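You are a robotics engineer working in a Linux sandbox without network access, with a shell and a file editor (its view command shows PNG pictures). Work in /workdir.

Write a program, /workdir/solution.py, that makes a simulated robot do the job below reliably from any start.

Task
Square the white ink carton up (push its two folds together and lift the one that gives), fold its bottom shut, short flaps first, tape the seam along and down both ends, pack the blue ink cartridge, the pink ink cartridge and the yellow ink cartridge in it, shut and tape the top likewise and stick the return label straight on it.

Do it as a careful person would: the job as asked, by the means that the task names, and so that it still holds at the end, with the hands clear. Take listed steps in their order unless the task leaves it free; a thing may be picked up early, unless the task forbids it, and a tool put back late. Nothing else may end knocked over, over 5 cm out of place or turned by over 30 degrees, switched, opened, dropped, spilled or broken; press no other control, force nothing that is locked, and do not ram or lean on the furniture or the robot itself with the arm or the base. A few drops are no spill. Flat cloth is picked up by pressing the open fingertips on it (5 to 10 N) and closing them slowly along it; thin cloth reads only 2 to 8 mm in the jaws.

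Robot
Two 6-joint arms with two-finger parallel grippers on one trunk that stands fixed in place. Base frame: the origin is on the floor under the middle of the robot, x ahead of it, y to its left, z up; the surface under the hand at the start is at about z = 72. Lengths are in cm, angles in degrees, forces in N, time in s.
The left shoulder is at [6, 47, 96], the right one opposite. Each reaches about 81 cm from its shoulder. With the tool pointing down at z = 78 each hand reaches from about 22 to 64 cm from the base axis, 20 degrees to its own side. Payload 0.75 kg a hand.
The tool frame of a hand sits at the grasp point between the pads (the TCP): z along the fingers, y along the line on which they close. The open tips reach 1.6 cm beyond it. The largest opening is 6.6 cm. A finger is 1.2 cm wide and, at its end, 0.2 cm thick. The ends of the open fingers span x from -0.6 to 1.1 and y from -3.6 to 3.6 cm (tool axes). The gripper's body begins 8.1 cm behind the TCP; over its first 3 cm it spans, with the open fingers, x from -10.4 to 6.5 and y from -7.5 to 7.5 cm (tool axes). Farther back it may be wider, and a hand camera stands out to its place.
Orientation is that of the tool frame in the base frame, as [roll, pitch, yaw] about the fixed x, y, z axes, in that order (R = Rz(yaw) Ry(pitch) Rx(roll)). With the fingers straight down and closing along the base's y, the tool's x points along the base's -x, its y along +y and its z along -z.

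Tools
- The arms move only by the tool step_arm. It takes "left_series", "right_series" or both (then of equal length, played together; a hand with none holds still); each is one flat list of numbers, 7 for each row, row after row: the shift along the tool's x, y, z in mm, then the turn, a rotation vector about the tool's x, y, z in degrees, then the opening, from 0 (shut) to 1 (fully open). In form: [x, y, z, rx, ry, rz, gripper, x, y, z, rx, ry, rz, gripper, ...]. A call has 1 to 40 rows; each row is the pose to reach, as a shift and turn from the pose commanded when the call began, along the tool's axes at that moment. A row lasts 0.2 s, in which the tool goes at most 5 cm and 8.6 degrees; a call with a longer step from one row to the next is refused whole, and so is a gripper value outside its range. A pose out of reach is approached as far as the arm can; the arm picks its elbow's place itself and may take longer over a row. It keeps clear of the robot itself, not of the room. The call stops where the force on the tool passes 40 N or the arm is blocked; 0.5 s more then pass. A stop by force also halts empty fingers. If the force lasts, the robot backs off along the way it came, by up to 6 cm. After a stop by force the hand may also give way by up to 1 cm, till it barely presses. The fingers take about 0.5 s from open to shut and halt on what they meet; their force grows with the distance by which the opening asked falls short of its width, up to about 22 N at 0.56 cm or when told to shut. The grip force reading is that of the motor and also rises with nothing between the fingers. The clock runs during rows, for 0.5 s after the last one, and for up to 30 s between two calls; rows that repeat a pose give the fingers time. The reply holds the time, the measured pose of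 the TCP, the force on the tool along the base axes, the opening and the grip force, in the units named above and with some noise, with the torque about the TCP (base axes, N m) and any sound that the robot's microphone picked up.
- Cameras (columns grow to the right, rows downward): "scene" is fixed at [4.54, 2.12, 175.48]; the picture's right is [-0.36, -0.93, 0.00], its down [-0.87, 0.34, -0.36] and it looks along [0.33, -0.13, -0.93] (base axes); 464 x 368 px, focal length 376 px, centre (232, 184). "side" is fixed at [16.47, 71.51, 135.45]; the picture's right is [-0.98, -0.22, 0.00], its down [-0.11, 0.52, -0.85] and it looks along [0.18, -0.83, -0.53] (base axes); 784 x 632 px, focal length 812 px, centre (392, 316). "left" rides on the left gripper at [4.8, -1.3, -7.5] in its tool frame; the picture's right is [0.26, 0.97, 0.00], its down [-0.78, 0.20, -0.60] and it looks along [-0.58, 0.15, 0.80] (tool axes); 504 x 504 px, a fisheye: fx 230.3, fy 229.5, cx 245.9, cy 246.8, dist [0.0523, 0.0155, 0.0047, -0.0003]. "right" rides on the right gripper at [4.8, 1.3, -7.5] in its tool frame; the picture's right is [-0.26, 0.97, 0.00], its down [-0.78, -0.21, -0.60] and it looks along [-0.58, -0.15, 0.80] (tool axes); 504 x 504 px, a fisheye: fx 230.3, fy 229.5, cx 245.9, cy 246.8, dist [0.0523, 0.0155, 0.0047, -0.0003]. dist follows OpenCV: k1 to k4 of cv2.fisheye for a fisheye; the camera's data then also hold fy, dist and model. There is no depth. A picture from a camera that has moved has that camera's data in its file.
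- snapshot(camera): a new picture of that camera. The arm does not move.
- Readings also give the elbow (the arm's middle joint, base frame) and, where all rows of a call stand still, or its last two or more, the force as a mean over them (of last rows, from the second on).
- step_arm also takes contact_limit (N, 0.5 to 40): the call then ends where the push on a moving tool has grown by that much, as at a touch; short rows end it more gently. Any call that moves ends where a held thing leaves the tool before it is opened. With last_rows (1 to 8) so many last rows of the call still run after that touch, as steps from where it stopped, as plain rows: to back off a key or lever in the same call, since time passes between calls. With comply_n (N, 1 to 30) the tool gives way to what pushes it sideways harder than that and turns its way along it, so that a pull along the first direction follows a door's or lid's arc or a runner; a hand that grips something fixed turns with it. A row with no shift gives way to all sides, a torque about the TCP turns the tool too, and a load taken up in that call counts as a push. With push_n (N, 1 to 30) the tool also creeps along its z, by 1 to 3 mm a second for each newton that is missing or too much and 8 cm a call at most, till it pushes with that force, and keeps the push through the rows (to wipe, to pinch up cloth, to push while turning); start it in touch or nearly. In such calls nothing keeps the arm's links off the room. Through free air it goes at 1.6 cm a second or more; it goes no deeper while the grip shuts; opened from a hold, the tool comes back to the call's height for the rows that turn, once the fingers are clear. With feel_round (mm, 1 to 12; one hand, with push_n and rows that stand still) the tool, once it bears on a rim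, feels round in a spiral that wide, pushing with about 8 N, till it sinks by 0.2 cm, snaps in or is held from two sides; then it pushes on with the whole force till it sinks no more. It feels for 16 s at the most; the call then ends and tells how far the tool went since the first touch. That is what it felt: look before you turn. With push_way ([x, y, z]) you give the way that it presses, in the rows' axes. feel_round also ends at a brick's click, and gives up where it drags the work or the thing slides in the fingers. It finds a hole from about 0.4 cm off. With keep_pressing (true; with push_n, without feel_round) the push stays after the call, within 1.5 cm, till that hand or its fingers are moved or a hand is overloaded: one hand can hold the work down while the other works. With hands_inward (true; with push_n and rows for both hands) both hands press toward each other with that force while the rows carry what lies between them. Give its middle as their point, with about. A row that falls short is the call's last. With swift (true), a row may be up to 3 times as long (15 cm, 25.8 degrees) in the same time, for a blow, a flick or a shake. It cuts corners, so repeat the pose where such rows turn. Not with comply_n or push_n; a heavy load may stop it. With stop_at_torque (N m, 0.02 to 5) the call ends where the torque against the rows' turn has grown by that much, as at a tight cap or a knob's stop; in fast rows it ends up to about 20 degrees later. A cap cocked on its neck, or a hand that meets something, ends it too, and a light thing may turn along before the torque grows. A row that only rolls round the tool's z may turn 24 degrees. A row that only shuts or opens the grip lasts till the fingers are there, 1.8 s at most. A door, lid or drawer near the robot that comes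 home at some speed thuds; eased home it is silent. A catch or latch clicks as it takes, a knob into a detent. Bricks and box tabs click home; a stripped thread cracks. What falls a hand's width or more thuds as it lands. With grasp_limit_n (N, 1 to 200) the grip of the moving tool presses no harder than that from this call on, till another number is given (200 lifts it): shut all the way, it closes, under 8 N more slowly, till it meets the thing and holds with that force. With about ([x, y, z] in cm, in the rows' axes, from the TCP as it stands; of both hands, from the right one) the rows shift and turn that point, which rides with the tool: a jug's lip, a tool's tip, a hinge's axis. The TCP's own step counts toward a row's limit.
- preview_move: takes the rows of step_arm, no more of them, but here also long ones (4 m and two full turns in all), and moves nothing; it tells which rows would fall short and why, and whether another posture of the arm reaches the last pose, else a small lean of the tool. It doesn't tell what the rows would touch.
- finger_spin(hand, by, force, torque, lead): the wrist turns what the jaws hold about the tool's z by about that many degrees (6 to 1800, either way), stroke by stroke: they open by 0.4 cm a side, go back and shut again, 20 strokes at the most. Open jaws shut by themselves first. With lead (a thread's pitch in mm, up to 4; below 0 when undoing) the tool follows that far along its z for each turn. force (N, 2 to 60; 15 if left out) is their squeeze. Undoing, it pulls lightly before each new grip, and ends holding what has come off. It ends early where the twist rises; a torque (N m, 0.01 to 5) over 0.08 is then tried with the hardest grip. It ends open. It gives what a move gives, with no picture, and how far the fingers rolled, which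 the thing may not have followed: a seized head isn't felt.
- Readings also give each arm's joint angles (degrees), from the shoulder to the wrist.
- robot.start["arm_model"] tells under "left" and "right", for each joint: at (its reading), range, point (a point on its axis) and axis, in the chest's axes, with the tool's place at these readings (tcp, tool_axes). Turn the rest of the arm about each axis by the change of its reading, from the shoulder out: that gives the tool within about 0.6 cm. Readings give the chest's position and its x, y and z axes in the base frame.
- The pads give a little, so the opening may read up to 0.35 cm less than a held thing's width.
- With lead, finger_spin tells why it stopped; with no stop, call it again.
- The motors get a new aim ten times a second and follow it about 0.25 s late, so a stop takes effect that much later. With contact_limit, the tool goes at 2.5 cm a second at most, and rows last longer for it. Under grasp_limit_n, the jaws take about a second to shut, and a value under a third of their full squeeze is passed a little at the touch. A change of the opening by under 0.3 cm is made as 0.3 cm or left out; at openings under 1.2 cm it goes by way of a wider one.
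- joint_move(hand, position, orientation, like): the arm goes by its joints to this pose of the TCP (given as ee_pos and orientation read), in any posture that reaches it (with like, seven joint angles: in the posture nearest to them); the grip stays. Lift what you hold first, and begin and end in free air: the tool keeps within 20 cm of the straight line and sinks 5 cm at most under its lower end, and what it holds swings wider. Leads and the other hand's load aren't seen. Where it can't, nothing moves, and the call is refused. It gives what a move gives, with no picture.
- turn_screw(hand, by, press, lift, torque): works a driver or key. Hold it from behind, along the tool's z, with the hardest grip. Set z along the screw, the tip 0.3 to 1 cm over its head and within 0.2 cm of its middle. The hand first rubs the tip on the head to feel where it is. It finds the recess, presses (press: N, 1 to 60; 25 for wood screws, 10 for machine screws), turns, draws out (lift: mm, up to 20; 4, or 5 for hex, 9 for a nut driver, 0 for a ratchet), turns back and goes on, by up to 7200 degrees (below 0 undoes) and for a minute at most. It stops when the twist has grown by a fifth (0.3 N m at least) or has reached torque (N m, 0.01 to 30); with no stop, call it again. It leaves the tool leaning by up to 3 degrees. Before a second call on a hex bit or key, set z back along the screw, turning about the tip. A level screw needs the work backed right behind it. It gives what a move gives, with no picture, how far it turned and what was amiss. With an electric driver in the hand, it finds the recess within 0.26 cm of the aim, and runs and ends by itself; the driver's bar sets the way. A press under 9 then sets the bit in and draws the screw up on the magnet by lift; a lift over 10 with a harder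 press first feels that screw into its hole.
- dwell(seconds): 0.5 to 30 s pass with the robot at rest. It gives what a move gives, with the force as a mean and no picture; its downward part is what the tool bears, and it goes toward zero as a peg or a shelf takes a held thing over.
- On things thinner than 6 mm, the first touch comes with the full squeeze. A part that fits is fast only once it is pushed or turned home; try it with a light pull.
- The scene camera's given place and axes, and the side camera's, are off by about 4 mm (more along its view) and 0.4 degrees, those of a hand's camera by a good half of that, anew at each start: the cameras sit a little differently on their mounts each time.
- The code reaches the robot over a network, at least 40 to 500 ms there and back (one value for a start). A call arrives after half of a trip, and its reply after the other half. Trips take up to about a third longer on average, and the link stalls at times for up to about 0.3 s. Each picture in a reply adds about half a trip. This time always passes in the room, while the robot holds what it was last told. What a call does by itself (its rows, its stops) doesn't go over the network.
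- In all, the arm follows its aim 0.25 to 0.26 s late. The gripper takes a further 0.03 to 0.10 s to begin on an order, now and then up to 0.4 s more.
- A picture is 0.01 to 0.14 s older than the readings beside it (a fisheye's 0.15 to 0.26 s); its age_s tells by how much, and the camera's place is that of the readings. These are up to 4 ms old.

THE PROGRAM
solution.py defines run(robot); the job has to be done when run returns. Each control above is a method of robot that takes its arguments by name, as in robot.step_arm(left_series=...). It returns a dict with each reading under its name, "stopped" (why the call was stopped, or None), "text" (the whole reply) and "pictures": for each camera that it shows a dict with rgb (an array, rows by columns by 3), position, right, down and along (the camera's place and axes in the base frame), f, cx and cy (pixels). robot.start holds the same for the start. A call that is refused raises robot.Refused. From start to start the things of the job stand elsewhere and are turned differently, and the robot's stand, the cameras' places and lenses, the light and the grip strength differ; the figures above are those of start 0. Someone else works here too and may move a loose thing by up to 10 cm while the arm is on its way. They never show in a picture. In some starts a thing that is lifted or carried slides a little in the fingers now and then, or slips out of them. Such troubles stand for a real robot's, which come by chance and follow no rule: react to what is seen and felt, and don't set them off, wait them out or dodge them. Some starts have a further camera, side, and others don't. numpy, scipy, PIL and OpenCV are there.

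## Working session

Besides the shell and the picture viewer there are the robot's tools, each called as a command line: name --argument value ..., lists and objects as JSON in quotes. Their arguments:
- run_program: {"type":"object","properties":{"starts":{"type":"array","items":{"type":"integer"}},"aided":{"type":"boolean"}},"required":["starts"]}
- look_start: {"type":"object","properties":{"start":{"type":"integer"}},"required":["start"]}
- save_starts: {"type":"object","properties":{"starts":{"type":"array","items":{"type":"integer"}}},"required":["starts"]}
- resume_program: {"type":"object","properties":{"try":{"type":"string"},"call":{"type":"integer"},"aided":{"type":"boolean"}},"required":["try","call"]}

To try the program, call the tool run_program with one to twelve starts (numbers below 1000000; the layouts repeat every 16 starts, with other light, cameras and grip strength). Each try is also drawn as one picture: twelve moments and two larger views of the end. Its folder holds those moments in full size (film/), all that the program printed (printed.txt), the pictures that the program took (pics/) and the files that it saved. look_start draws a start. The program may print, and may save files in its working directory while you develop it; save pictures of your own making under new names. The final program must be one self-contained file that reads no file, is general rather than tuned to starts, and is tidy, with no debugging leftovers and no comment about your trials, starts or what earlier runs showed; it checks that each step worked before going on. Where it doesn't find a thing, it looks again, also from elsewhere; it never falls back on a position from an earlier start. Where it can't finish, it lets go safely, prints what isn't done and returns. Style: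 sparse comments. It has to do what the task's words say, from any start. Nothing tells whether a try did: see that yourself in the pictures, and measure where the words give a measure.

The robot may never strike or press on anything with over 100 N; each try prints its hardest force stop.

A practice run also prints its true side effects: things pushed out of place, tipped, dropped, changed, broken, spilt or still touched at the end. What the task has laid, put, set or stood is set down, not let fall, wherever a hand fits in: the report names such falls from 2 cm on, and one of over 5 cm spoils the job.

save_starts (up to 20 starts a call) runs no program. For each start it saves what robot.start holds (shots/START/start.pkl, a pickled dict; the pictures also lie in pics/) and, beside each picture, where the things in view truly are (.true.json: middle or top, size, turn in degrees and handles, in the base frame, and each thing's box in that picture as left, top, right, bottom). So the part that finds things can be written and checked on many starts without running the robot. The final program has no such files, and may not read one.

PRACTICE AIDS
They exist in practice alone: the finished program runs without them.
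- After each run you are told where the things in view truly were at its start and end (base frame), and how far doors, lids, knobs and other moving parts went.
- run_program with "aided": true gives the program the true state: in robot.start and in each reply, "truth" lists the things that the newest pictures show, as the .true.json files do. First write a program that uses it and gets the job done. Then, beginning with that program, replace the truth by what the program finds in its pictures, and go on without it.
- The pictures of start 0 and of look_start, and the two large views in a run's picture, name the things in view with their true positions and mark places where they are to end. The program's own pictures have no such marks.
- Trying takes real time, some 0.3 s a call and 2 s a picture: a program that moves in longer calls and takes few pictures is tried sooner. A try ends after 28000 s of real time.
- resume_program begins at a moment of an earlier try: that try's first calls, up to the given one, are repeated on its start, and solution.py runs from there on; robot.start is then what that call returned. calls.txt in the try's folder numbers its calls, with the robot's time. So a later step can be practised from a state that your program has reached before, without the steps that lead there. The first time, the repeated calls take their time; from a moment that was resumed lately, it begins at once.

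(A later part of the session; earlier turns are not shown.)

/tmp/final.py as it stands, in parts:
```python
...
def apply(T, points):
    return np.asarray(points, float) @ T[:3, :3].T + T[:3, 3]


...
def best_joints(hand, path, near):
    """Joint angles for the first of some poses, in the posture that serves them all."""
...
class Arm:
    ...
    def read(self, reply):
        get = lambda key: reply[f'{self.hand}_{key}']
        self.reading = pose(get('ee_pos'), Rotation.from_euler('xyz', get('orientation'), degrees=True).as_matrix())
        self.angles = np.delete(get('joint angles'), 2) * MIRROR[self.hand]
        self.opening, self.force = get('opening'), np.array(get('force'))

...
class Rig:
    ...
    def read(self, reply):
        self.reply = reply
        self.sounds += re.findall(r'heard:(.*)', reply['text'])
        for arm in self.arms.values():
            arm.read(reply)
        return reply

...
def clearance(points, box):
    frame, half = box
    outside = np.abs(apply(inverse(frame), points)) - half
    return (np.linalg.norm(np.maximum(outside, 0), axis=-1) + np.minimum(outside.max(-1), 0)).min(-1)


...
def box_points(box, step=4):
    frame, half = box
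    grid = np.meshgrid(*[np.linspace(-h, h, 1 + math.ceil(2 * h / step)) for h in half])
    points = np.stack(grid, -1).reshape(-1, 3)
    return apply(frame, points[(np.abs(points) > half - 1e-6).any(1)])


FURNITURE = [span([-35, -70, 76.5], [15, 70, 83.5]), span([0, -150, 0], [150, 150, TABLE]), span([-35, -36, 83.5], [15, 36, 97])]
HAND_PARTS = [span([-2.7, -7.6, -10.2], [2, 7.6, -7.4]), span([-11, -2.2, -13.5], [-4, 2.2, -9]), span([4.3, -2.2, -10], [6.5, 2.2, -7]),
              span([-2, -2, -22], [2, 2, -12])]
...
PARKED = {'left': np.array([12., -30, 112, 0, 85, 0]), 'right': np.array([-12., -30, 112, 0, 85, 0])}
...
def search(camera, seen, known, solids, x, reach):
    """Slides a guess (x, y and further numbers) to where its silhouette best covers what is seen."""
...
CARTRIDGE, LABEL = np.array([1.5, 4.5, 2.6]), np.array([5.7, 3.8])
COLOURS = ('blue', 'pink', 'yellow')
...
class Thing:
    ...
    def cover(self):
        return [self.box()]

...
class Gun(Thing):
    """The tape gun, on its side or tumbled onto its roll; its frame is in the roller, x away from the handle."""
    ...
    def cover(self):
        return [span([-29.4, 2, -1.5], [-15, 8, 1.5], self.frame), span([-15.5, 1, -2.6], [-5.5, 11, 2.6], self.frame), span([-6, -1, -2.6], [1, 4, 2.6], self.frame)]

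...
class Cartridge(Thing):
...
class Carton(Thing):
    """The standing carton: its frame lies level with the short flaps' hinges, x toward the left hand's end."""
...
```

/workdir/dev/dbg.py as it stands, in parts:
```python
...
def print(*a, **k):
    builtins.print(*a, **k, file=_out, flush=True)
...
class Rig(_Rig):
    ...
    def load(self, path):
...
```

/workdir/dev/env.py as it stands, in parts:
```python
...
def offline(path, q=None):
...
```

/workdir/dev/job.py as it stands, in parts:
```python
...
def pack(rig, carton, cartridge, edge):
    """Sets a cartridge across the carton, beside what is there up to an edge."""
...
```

View /tmp/a.png

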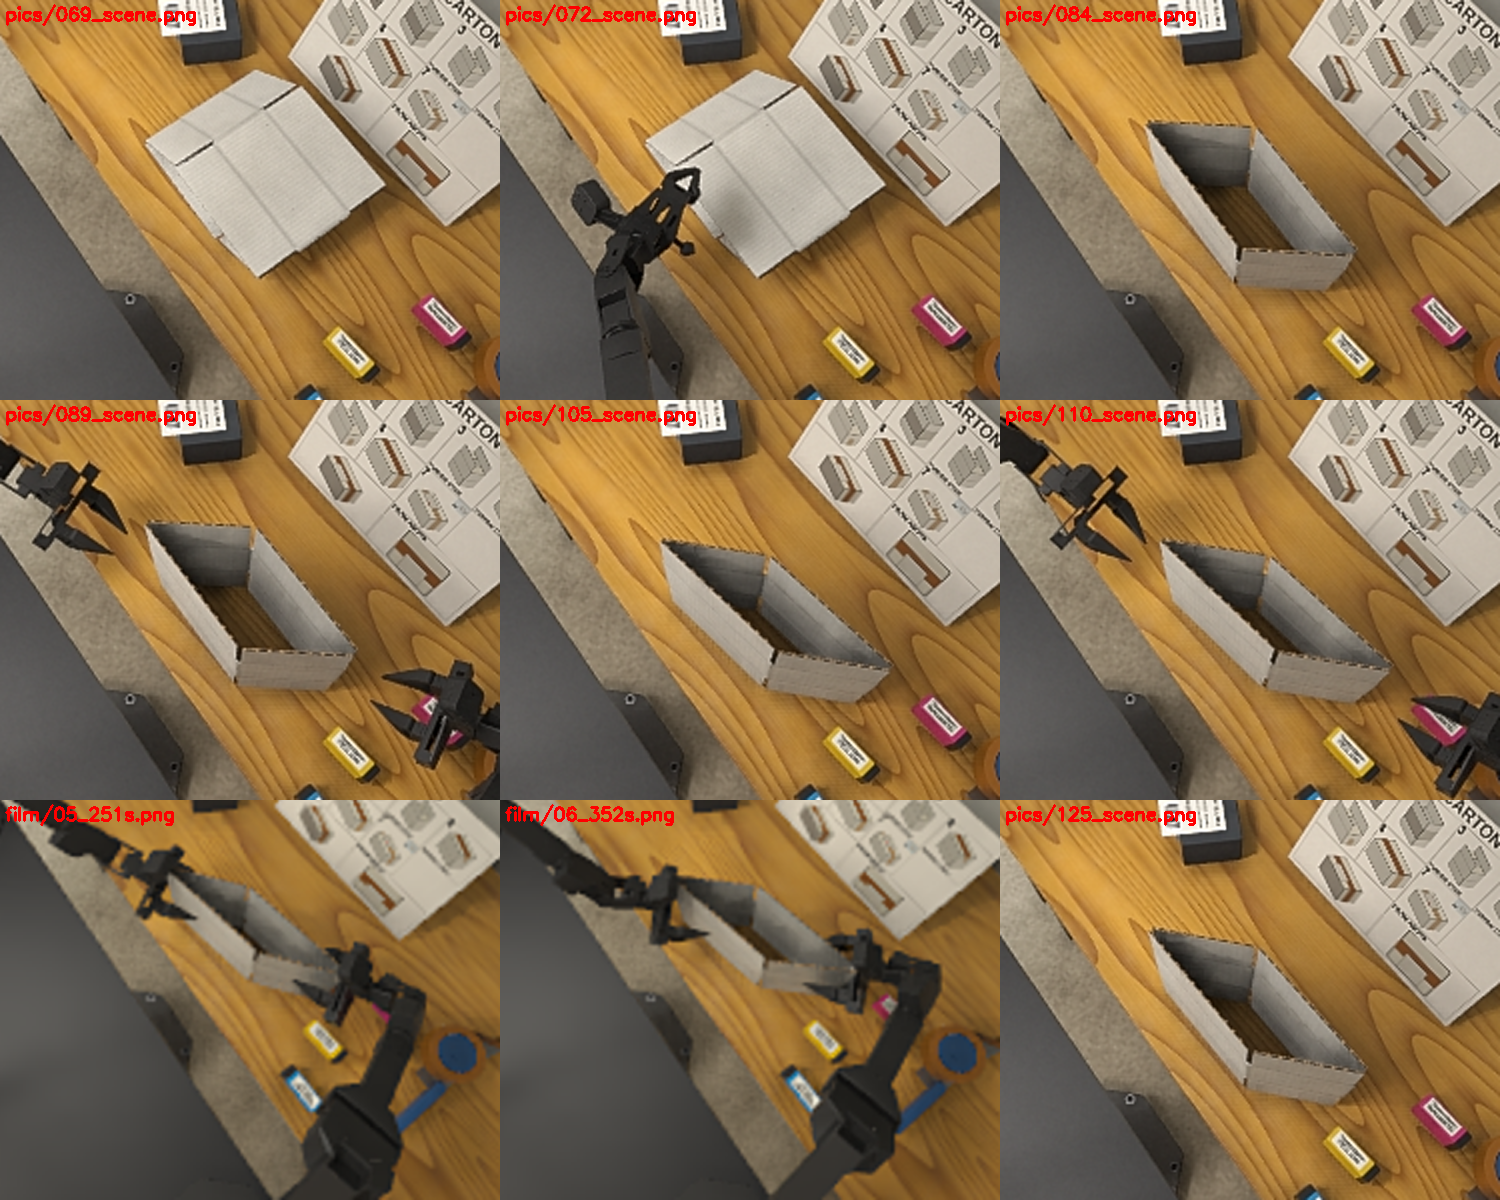

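View /workdir/runs/093_start110/film.png

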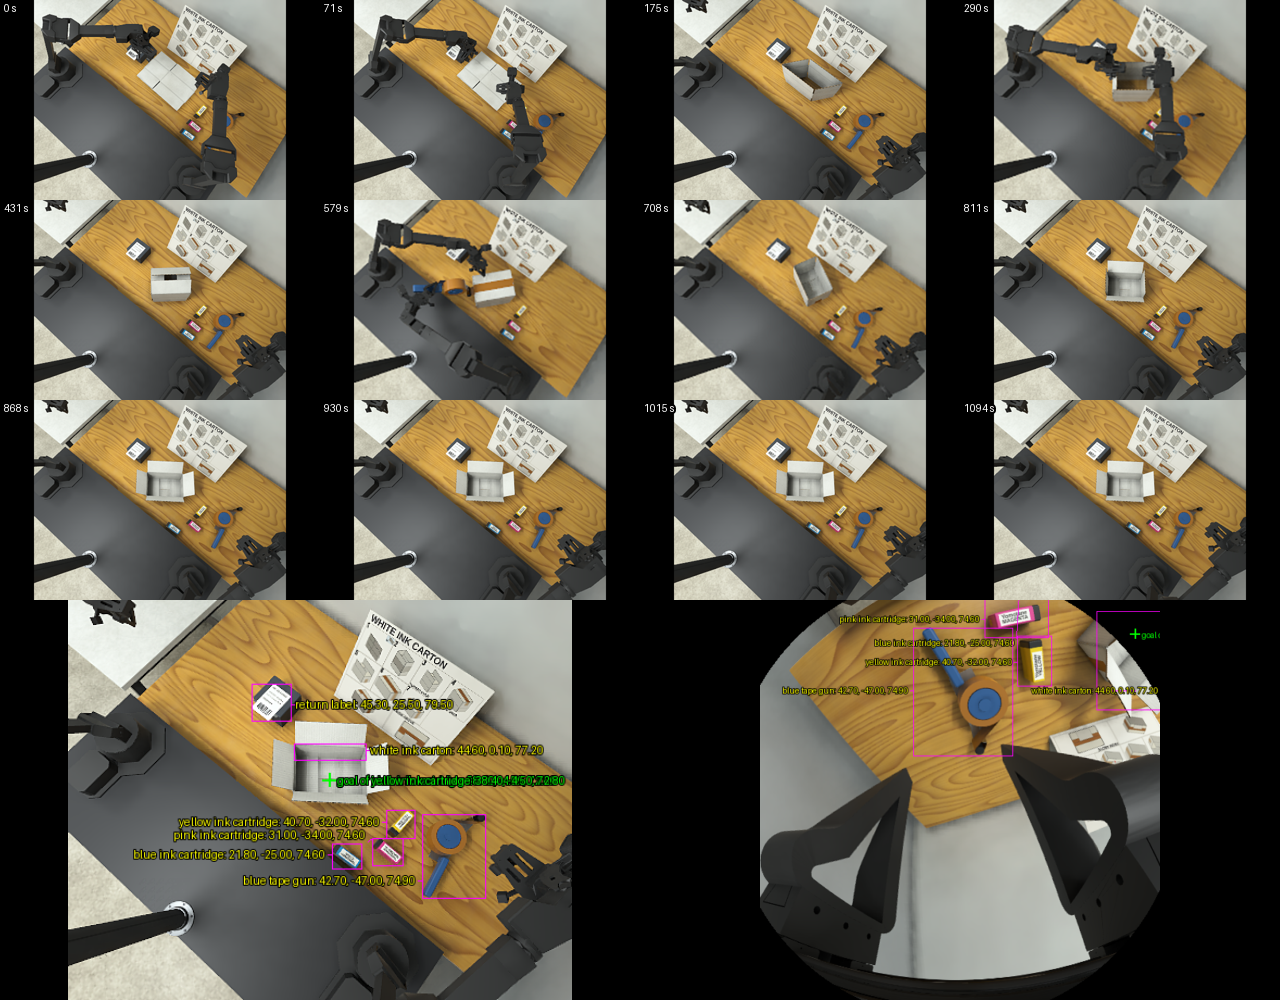

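```bash
cd /workdir; ls runs/093_start110/pics | grep png | tail -28 | tr '\n' ' '; echo; awk 'NR>305 {printf "%s:%s:%s ", $1, $2, substr($4,1,4)} END {print ""}' runs/093_start110/calls.txt | cut -c1-1500; python3 - <<'EOF'
import cv2, numpy as np, glob, json
R='/workdir/runs/093_start110/pics/'
fs=sorted(glob.glob(R+'*_right.png'))[-12:]
ims=[]
for f in fs[:4]+fs[-2:]:
    im=cv2.imread(f); j=json.load(open(f[:-3]+'json')); print(f[-13:], j['position'], j['along']); cv2.putText(im,f[-13:],(5,20),0,0.6,(0,0,255),2); ims.append(im)
cv2.imwrite('/tmp/a.png',np.vstack([np.hstack(ims[i:i+3]) for i in (0,3)]))
EOF
```

```text
310_scene.png 314_scene.png 321_scene.png 323_scene.png 328_scene.png 330_scene.png 335_scene.png 337_right.png 344_scene.png 346_right.png 351_scene.png 353_right.png 358_scene.png 360_right.png 365_scene.png 367_right.png 372_scene.png 374_right.png 379_scene.png 381_right.png 386_scene.png 388_right.png 393_scene.png 395_right.png 400_scene.png 402_right.png 407_scene.png 409_right.png 
306:868.3:snap 307:877.1:step 308:877.3:snap 309:880.5:step 310:882.2:step 311:883.8:step 312:888.5:step 313:888.7:snap 314:897.6:step 315:897.8:snap 316:901.1:step 317:902.9:step 318:904.4:step 319:909.5:step 320:909.7:snap 321:918.4:step 322:918.6:snap 323:921.9:step 324:923.6:step 325:925.1:step 326:929.9:step 327:930.1:snap 328:938.9:step 329:939.1:snap 330:942.7:step 331:944.4:step 332:945.9:step 333:950.6:step 334:950.9:snap 335:960.2:step 336:960.5:snap 337:964.0:step 338:965.8:step 339:967.3:step 340:972.1:step 341:972.3:snap 342:981.4:step 343:981.6:snap 344:985.1:step 345:986.9:step 346:988.5:step 347:993.2:step 348:993.4:snap 349:1002.9:step 350:1003.1:snap 351:1006.7:step 352:1008.4:step 353:1009.9:step 354:1014.7:step 355:1014.9:snap 356:1024.1:step 357:1024.4:snap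 358:1027.8:step 359:1029.5:step 360:1031.1:step 361:1035.8:step 362:1036.0:snap 363:1045.2:step 364:1045.4:snap 365:1048.7:step 366:1050.5:step 367:1052.0:step 368:1056.8:step 369:1057.0:snap 370:1066.2:step 371:1066.4:snap 372:1069.8:step 373:1071.5:step 374:1073.1:step 375:1077.9:step 376:1079.8:step 377:1081.8:step 378:1083.5:step 379:1084.7:step 380:1086.4:step 381:1087.6:step 382:1089.5:step 383:1091.5:step 384:1093.4:step 
269_right.png [47.87, -27.63, 114.73] [0.7188, 0.6949, 0.0228]
337_right.png [25.61, -28.89, 92.65] [-0.0924, -0.7162, -0.6917]
346_right.png [22.23, -30.95, 92.89] [0.0178, 0.6223, -0.7826]
353_right.png [22.1, -30.92, 93.24] [0.0096, 0.6259, -0.7798]
402_right.png [22.35, -30.8, 93.4] [-0.0093, 0.6284, -0.7779]
409_right.png [21.93, -30.91, 94.21] [0.0301, 0.6254, -0.7797]
```

View /tmp/a.png

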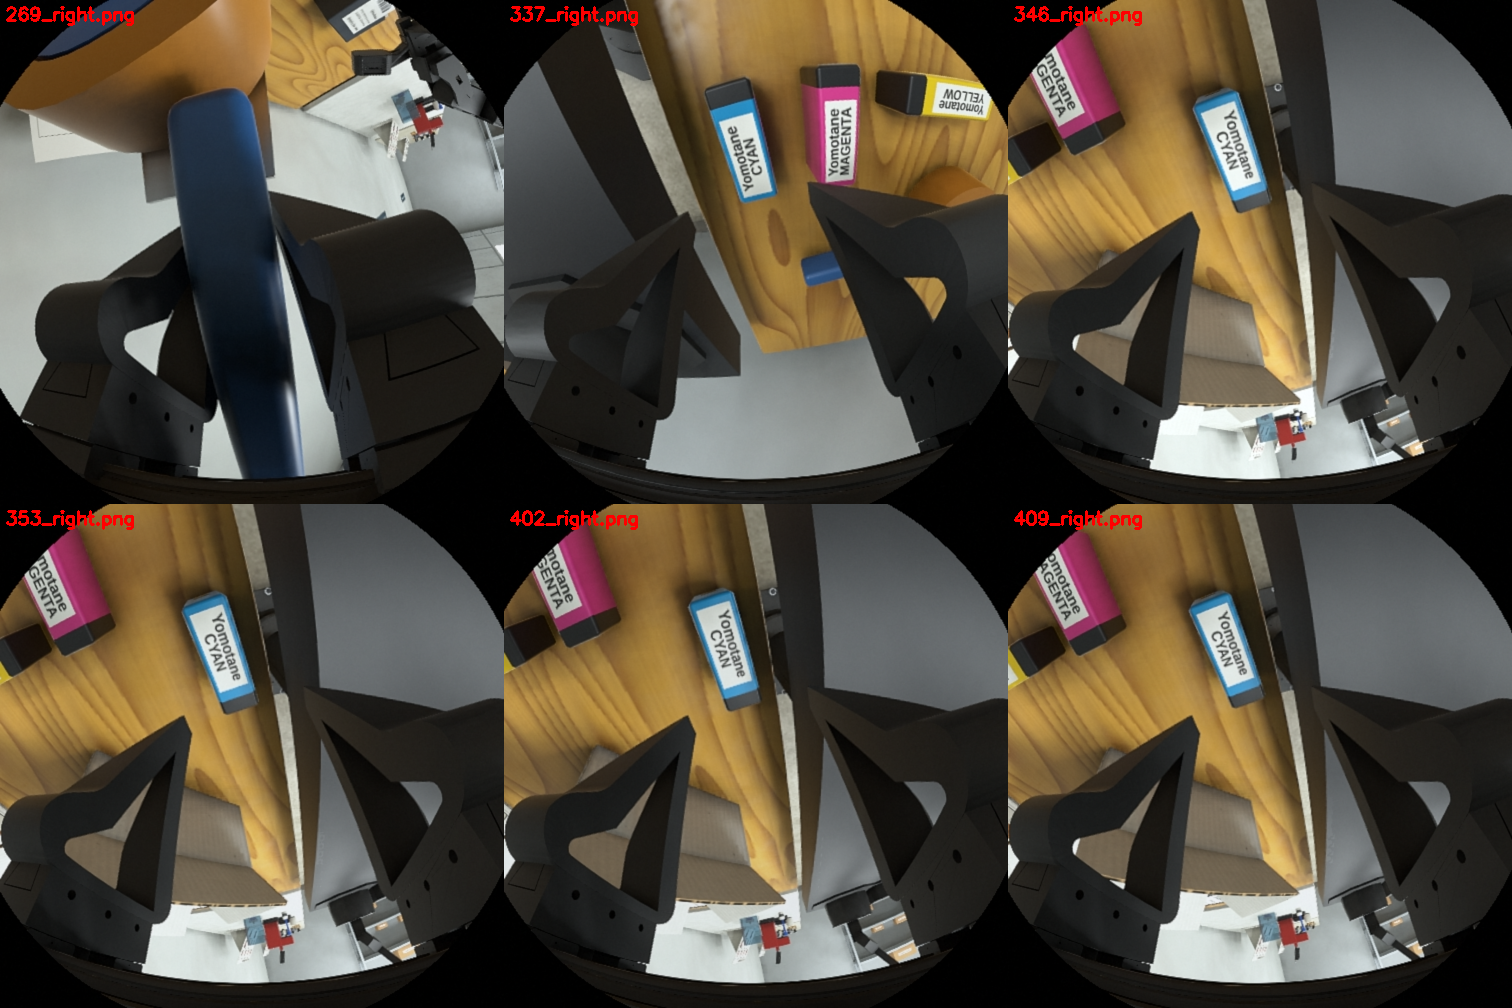

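```bash
cd /workdir; cat dev/explain.py; cat > /tmp/m8.py <<'EOF'
exec(open('/workdir/dev/env.py').read())
rig = offline('092_start48/ck_%d.pkl' % int(re.search(r'ck after 4 (\d+)', open('runs/092_start48/out.txt').read())[1]))
for a in rig.arms.values(): a.aim = PARKED[a.hand]; a.angles = a.aim - a.offset
rig.things['gun'] = Gun(56.6, -49.8, 8)
carton = rig.things['carton'] = Carton('up', 38.4, -4.5, 127, 90, -45, -38, -45, -38)
for c, n in zip(COLOURS, ([21.8, -25, 3], [31, -34, -2], [40.7, -32, 86])): rig.things[c + ' cartridge'] = Cartridge(c, CARTRIDGE, *n)
def swing(grip=None, **g):
    P = g['right']
    print('opening', grip, 'q', [best_joints('right', p, PARKED['right']) for p in P[:2]])
    for T in P[:2]:
        print(T[:3, 3], T[:3, 2], 'cam', apply(T, [4.8, 1.3, -7.5]), T[:3, :3] @ [-0.58, -0.15, 0.8])
        for k, part in enumerate(HAND_PARTS): print('  part', k, 'platform %.1f' % clearance(apply(T, box_points(part, 0.5)), FURNITURE[0]), 'flaps %.1f' % min(clearance(apply(T, box_points(part, 0.5)), b) for b in carton.cover()))
    raise Stop
rig.swing = swing
try: pack(rig, carton, rig.things['blue cartridge'], -8.5)
except Stop: pass
EOF
python3 /tmp/m8.py 2>&1 | cut -c1-250; grep -h 'gripped' runs/092_start*/out.txt | sed -E 's/.*\| r //' | cut -c1-50 | head -40
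```

```text
def explain(rig, make, option, least, made, boxes, skin):
    line = '  choose %s %s %.1f' % (make.__qualname__.split('.')[0], np.round(option, 1), least)
    if least > globals().get('LOUD', 2.5):
        names = {str(b[0]): n for n, b in [*[(n, t.box()) for n, t in rig.things.items()], ('platform', FURNITURE[0]), ('table', FURNITURE[1]), ('chest', FURNITURE[2])]}
        for hand, P in made.items():
            P = np.array(P)
            cost, q = strain(hand, P, rig.arms[hand].aim)
            Q, spare = postures(hand, P)
            Q = min(Q, key=lambda Q: np.abs(Q[0] - q).sum())
            line += ' | %s strain %.1f' % (hand[0], cost)
            if cost > 1.2: line += ' q %s..%s spare %.1f' % (Q.min(0).round(), Q.max(0).round(), spare.min())
            for k, box in enumerate(boxes):
                c = clearance(skin @ P[:, :3, :3].swapaxes(-1, -2) + P[:, None, :3, 3], box)
                if c.min() < (0.6 if least > 2.5 else 1.5): line += ' %s@%d %.1f' % (names.get(str(box[0]), k), c.argmin(), c.min())
    print(line)
  choose pack [ 90.    0.    8.   -1.5 180. ] 3.4 | r strain 0.4 chest@0 0.5 10@3 0.4 14@3 0.2
opening {'right': np.float64(0.7893939393939393)} q [array([ 47.97,   0.62, 132.19,   7.07,  53.09, -49.57]), array([ 47.97,  16.54, 135.56,  10.13,  33.99, -53.74])]
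[ 22.17 -26.13  85.78] [-0.14 -0.01 -0.99] cam [ 22.17 -30.94  93.39] [ 0.01  0.58 -0.81]
  part 0 platform 10.6 flaps 6.3
  part 1 platform 12.8 flaps 7.7
  part 2 platform 11.4 flaps 14.1
  part 3 platform 15.9 flaps 13.2
[ 22.17 -26.13  76.78] [-0.14 -0.01 -0.99] cam [ 22.17 -30.94  84.39] [ 0.01  0.58 -0.81]
  part 0 platform 1.7 flaps 5.2
  part 1 platform 6.2 flaps 4.2
  part 2 platform 6.2 flaps 13.3
  part 3 platform 8.7 flaps 9.4
29.0,-34.8,75.2 lag 0.1,0.0,0.0 F -1,1,1 |  C=[44.
35.8,-34.8,75.3 lag 0.0,0.1,-0.1 F 1,0,-0 |  C=[44
46.5,-32.8,75.2 lag -0.3,0.2,0.0 F 2,-0,-1 |  C=[4
24.4,-34.7,75.2 lag 0.1,0.1,0.0 F -2,-2,-1 |  C=[4
31.2,-35.9,75.1 lag 0.1,-0.0,0.1 F -1,-1,1 |  C=[4
37.9,-33.2,75.2 lag -0.2,0.0,-0.0 F -0,-1,1 |  C=[
25.1,-34.3,75.1 lag -0.1,0.0,0.1 F -0,-1,-0 |  C=[
40.5,-35.1,75.1 lag -0.0,-0.2,0.1 F 2,1,0 |  C=[45
31.5,-32.6,75.2 lag 0.1,-0.1,0.0 F -2,0,-1 |  C=[4
34.1,-34.6,75.3 lag 0.0,0.1,-0.1 F -0,0,2 |  C=[46
45.3,-32.5,75.1 lag -0.1,0.0,0.1 F 0,1,-0 |  C=[46
57.2,-34.8,75.4 lag -0.1,-0.1,-0.2 F 0,0,-1 |  C=[
34.7,-33.9,75.1 lag 0.0,-0.0,0.1 F -0,-0,-0 |  C=[
42.3,-35.6,75.2 lag -0.0,-0.0,0.0 F -3,-0,1 |  C=[
58.2,-33.0,75.0 lag -0.2,0.0,0.2 F 4,2,-0 |  C=[45
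34.5,-34.5,75.5 lag -0.2,-0.1,-0.3 F -0,0,-1 |  C=
57.7,-33.9,75.2 lag -0.2,0.1,-0.0 F 2,0,0 |  C=[46
47.6,-33.3,75.5 lag -0.0,-0.1,-0.3 F -1,-1,0 |  C=
24.3,-34.5,75.3 lag 0.1,-0.0,-0.1 F -3,-1,0 |  C=[
34.6,-32.9,75.1 lag 0.0,0.1,0.1 F -2,-1,0 |  C=[45
45.6,-34.9,75.4 lag -0.1,0.1,-0.2 F 3,1,0 |  C=[45
36.1,-32.6,75.2 lag -0.1,0.1,0.0 F 1,-0,1 |  C=[47
43.5,-30.4,75.0 lag -0.1,0.1,0.2 F -3,-1,1 |  C=[4
63.7,-27.9,75.0 lag 0.0,0.1,0.2 F 4,0,0 |  C=[47.1
24.8,-33.9,75.0 lag -0.0,-0.2,0.2 F 0,-0,0 |  C=[4
36.0,-31.5,75.4 lag -0.0,-0.1,-0.2 F -1,-1,0 |  C=
47.4,-33.6,75.3 lag 0.1,0.0,-0.1 F 3,2,1 |  C=[47.
38.9,-34.4,75.4 lag -0.1,-0.1,-0.2 F -2,-1,-0 |  C
52.6,-26.4,75.0 lag -0.1,0.0,0.2 F 0,1,0 |  C=[44.
56.8,-31.9,75.0 lag 0.1,-0.1,0.2 F -2,0,-0 |  C=[4
40.9,-40.7,74.3 lag 0.2,-0.2,-0.2 F -0,-0,-0 |  C=
```

```bash
cd /workdir; ls; ls dev | head -100; wc -l dev/*.py | tail -30
```

```text
__pycache__
dev
pics
runs
shots
solution.py
start0
v
__pycache__
a1.py
a2.py
a3.py
a4.py
a5.py
a6.py
a7.py
a8.py
a9.py
base0.py
calib.py
calib_086.py
calib_093.py
calls.py
crop.py
dbg.py
e1.py
e10.py
e11.py
e12.py
e13.py
e14.py
e15.py
e16.py
e17.py
e18.py
e19.py
e2.py
e20.py
e21.py
e22.py
e23.py
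e24.py
e25.py
e26.py
e27.py
e28.py
e29.py
e3.py
e30.py
e31.py
e32.py
e33.py
e34.py
e35.py
e36.py
e37.py
e38.py
e39.py
e3b.py
e4.py
e40.py
e41.py
e42.py
e43.py
e44.py
e45.py
e46.py
e47.py
e48.py
e49.py
e5.py
e50.py
e51.py
e52.py
e53.py
e54.py
e55.py
e56.py
e57.py
e58.py
e59.py
e6.py
e60.py
e61.py
e7.py
e8.py
e9.py
ed.py
env.py
explain.py
final.py
final_093.py
find.py
find0.py
find_086.py
find_091.py
find_092.py
find_093.py
gf.py
go.sh
ik.py
job.py
job_073.py
job_077.py
job_078.py
job_081.py
job_084.py
job_085.py
    170 dev/lib_093.py
     21 dev/ov.py
    390 dev/rig.py
    159 dev/rig0.py
    292 dev/rig1.py
    336 dev/rig_073.py
    362 dev/rig_084.py
    376 dev/rig_085.py
    378 dev/rig_086.py
    390 dev/rig_091.py
    390 dev/rig_092.py
    390 dev/rig_093.py
     88 dev/see.py
     83 dev/see_086.py
     88 dev/see_093.py
     15 dev/sheet.py
     22 dev/sv.py
    278 dev/things.py
    256 dev/things_085.py
    261 dev/things_086.py
    260 dev/things_087.py
    273 dev/things_091.py
    278 dev/things_092.py
    278 dev/things_093.py
     30 dev/truth.py
     19 dev/view.py
     11 dev/walls.py
     11 dev/wild.py
     15 dev/wy.py
  21677 total
```

```bash
cd /workdir; grep -n "^def \|^class " dev/job.py dev/rig.py dev/things.py | cut -c1-160; cat dev/go.sh; cat dev/e61.py
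```

```text
dev/job.py:3:def on_flap(hinge, angle, radius, off=0.35, along=0.):
dev/job.py:7:def both(function):
dev/job.py:11:def series(stages):
dev/job.py:15:def lagging(rig, hands, limit):
dev/job.py:19:def clear_way(rig, flat):
dev/job.py:33:def draw(rig, flat, way):
dev/job.py:55:def squeeze(rig, flat):
dev/job.py:98:def stand(rig, flat):
dev/job.py:132:def half_corner(diagonal, skew):
dev/job.py:136:def corner_opening(diagonal, skew, reach=3.3):
dev/job.py:140:def corner_grips(frame, diagonal, skew, depth, tilt, slant=0, roll=0, back=0., reach=3.3):
dev/job.py:149:def diagonal_heading(diagonal, skew=90):
dev/job.py:153:def overbend(rig, carton):
dev/job.py:190:def squared(carton):
dev/job.py:194:def square_up(rig):
dev/job.py:201:def flip(rig, carton):
dev/job.py:238:def turn_over(rig):
dev/job.py:250:def astray(carton, place=WORKING, slack=1.):
dev/job.py:254:def carry(rig, carton, place):
dev/job.py:280:def steer(rig, carton, place=WORKING):
dev/job.py:301:def fingertip(rig, hand, points, boxes, allowed, spared=2.4):
dev/job.py:313:def splay(rig, carton, kind):
dev/job.py:331:def pinch(rig, carton, kind, hands):
dev/job.py:350:def let_go(rig, hand):
dev/job.py:355:def fold(rig, carton, kind, hands, angle, along=0., give=0 * Z):
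dev/job.py:382:def withdraw(rig, carton, kind, hands):
dev/job.py:388:def crease(rig, carton, hand):
dev/job.py:415:def shut_short(rig, carton):
dev/job.py:439:def shut(rig, carton):
dev/job.py:471:def close(rig):
dev/job.py:488:def release(rig, opening):
dev/job.py:495:def check_hold(rig):
dev/job.py:503:def grasp(rig, thing, width, force, way_back):
dev/job.py:509:def put_back(rig):
dev/job.py:519:def pack(rig, carton, cartridge, edge):
dev/job.py:556:def packed(rig):
dev/job.py:561:def hemmed_in(rig, cartridge):
dev/job.py:566:def fill(rig):
dev/job.py:585:def gun_path(rig, gun):
dev/job.py:599:def take_gun(rig, gun):
dev/job.py:613:def topple(rig, gun):
dev/job.py:622:class Seam:
dev/job.py:688:def tape(rig, carton, gun):
dev/job.py:741:def bare(carton, view, length, ys):
dev/job.py:747:def taped(carton, view):
dev/job.py:751:def seal(rig):
dev/job.py:769:def stick(rig, carton, label):
dev/job.py:826:def label_it(rig):
dev/job.py:834:def recover(rig):
dev/job.py:845:def persist(rig, step, rounds):
dev/job.py:867:def run(robot):
dev/rig.py:8:class Failed(Exception):
dev/rig.py:12:class Again(Exception):
dev/rig.py:16:def toward(azimuth, tilt, roll=0):
dev/rig.py:21:def tip_pose(p, R, point=TIP):
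dev/rig.py:25:def strain(hand, paths, near):
dev/rig.py:36:def best_joints(hand, path, near):
dev/rig.py:45:def choose(rig, options, make, boxes, opening=0, spared=4, dislike=None, margin=1.5, cargo=None):
dev/rig.py:68:def flatten(rows):
dev/rig.py:72:def overrun(q, margin=0):
dev/rig.py:76:class Arm:
dev/rig.py:132:class Rig:
dev/rig.py:317:def hull(opening, spared=0):
dev/rig.py:324:def clearance(points, box):
dev/rig.py:330:def span(low, high, frame=np.eye(4)):
dev/rig.py:335:def box_points(box, step=4):
dev/rig.py:348:def hand_boxes(T):
dev/rig.py:352:def bodies(hand, Q, points):
dev/rig.py:364:def route(arm, end, boxes, margin=2.5):
dev/things.py:17:class Thing:
dev/things.py:59:class Leaflet(Thing):
dev/things.py:69:class Label(Thing):
dev/things.py:84:class Gun(Thing):
dev/things.py:110:class Cartridge(Thing):
dev/things.py:132:class Flat(Thing):
dev/things.py:154:class Carton(Thing):
dev/things.py:219:def views(rig):
dev/things.py:228:def find(rig, *guesses):
dev/things.py:244:def apart(a, b):
dev/things.py:248:def confirm(rig, thing, camera='scene'):
dev/things.py:259:def approach(rig, thing, opening, camera='scene', **paths):
dev/things.py:265:def first_guesses():
dev/things.py:269:def survey(rig):
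#!/bin/bash
cd /workdir; cat dev/lib.py dev/rig.py dev/calib.py dev/see.py dev/find.py dev/things.py dev/job.py dev/dbg.py dev/explain.py dev/truth.py "$@" > solution.py; python3 -m py_compile solution.py
def run(robot):
    for k, n in ((1, 10), (2, 7), (3, 6), (4, 4), (5, 12), (6, 6), (7, 6), (8, 4)):
        STEPS[k] = (*STEPS[k][:2], n)
    rig = Rig(robot)
    for k, (name, step, rounds) in enumerate(STEPS):
        print('####', k, name)
        def timed(rig):
            if time.time() - T0 > 4300: raise Failed('real time')
            return step(rig)
        try: persist(rig, timed, rounds)
        except Failed as why: return print('FAILED', why)
        if k in (3, 7): peek(rig)
        rig.save('after %d' % k)
```

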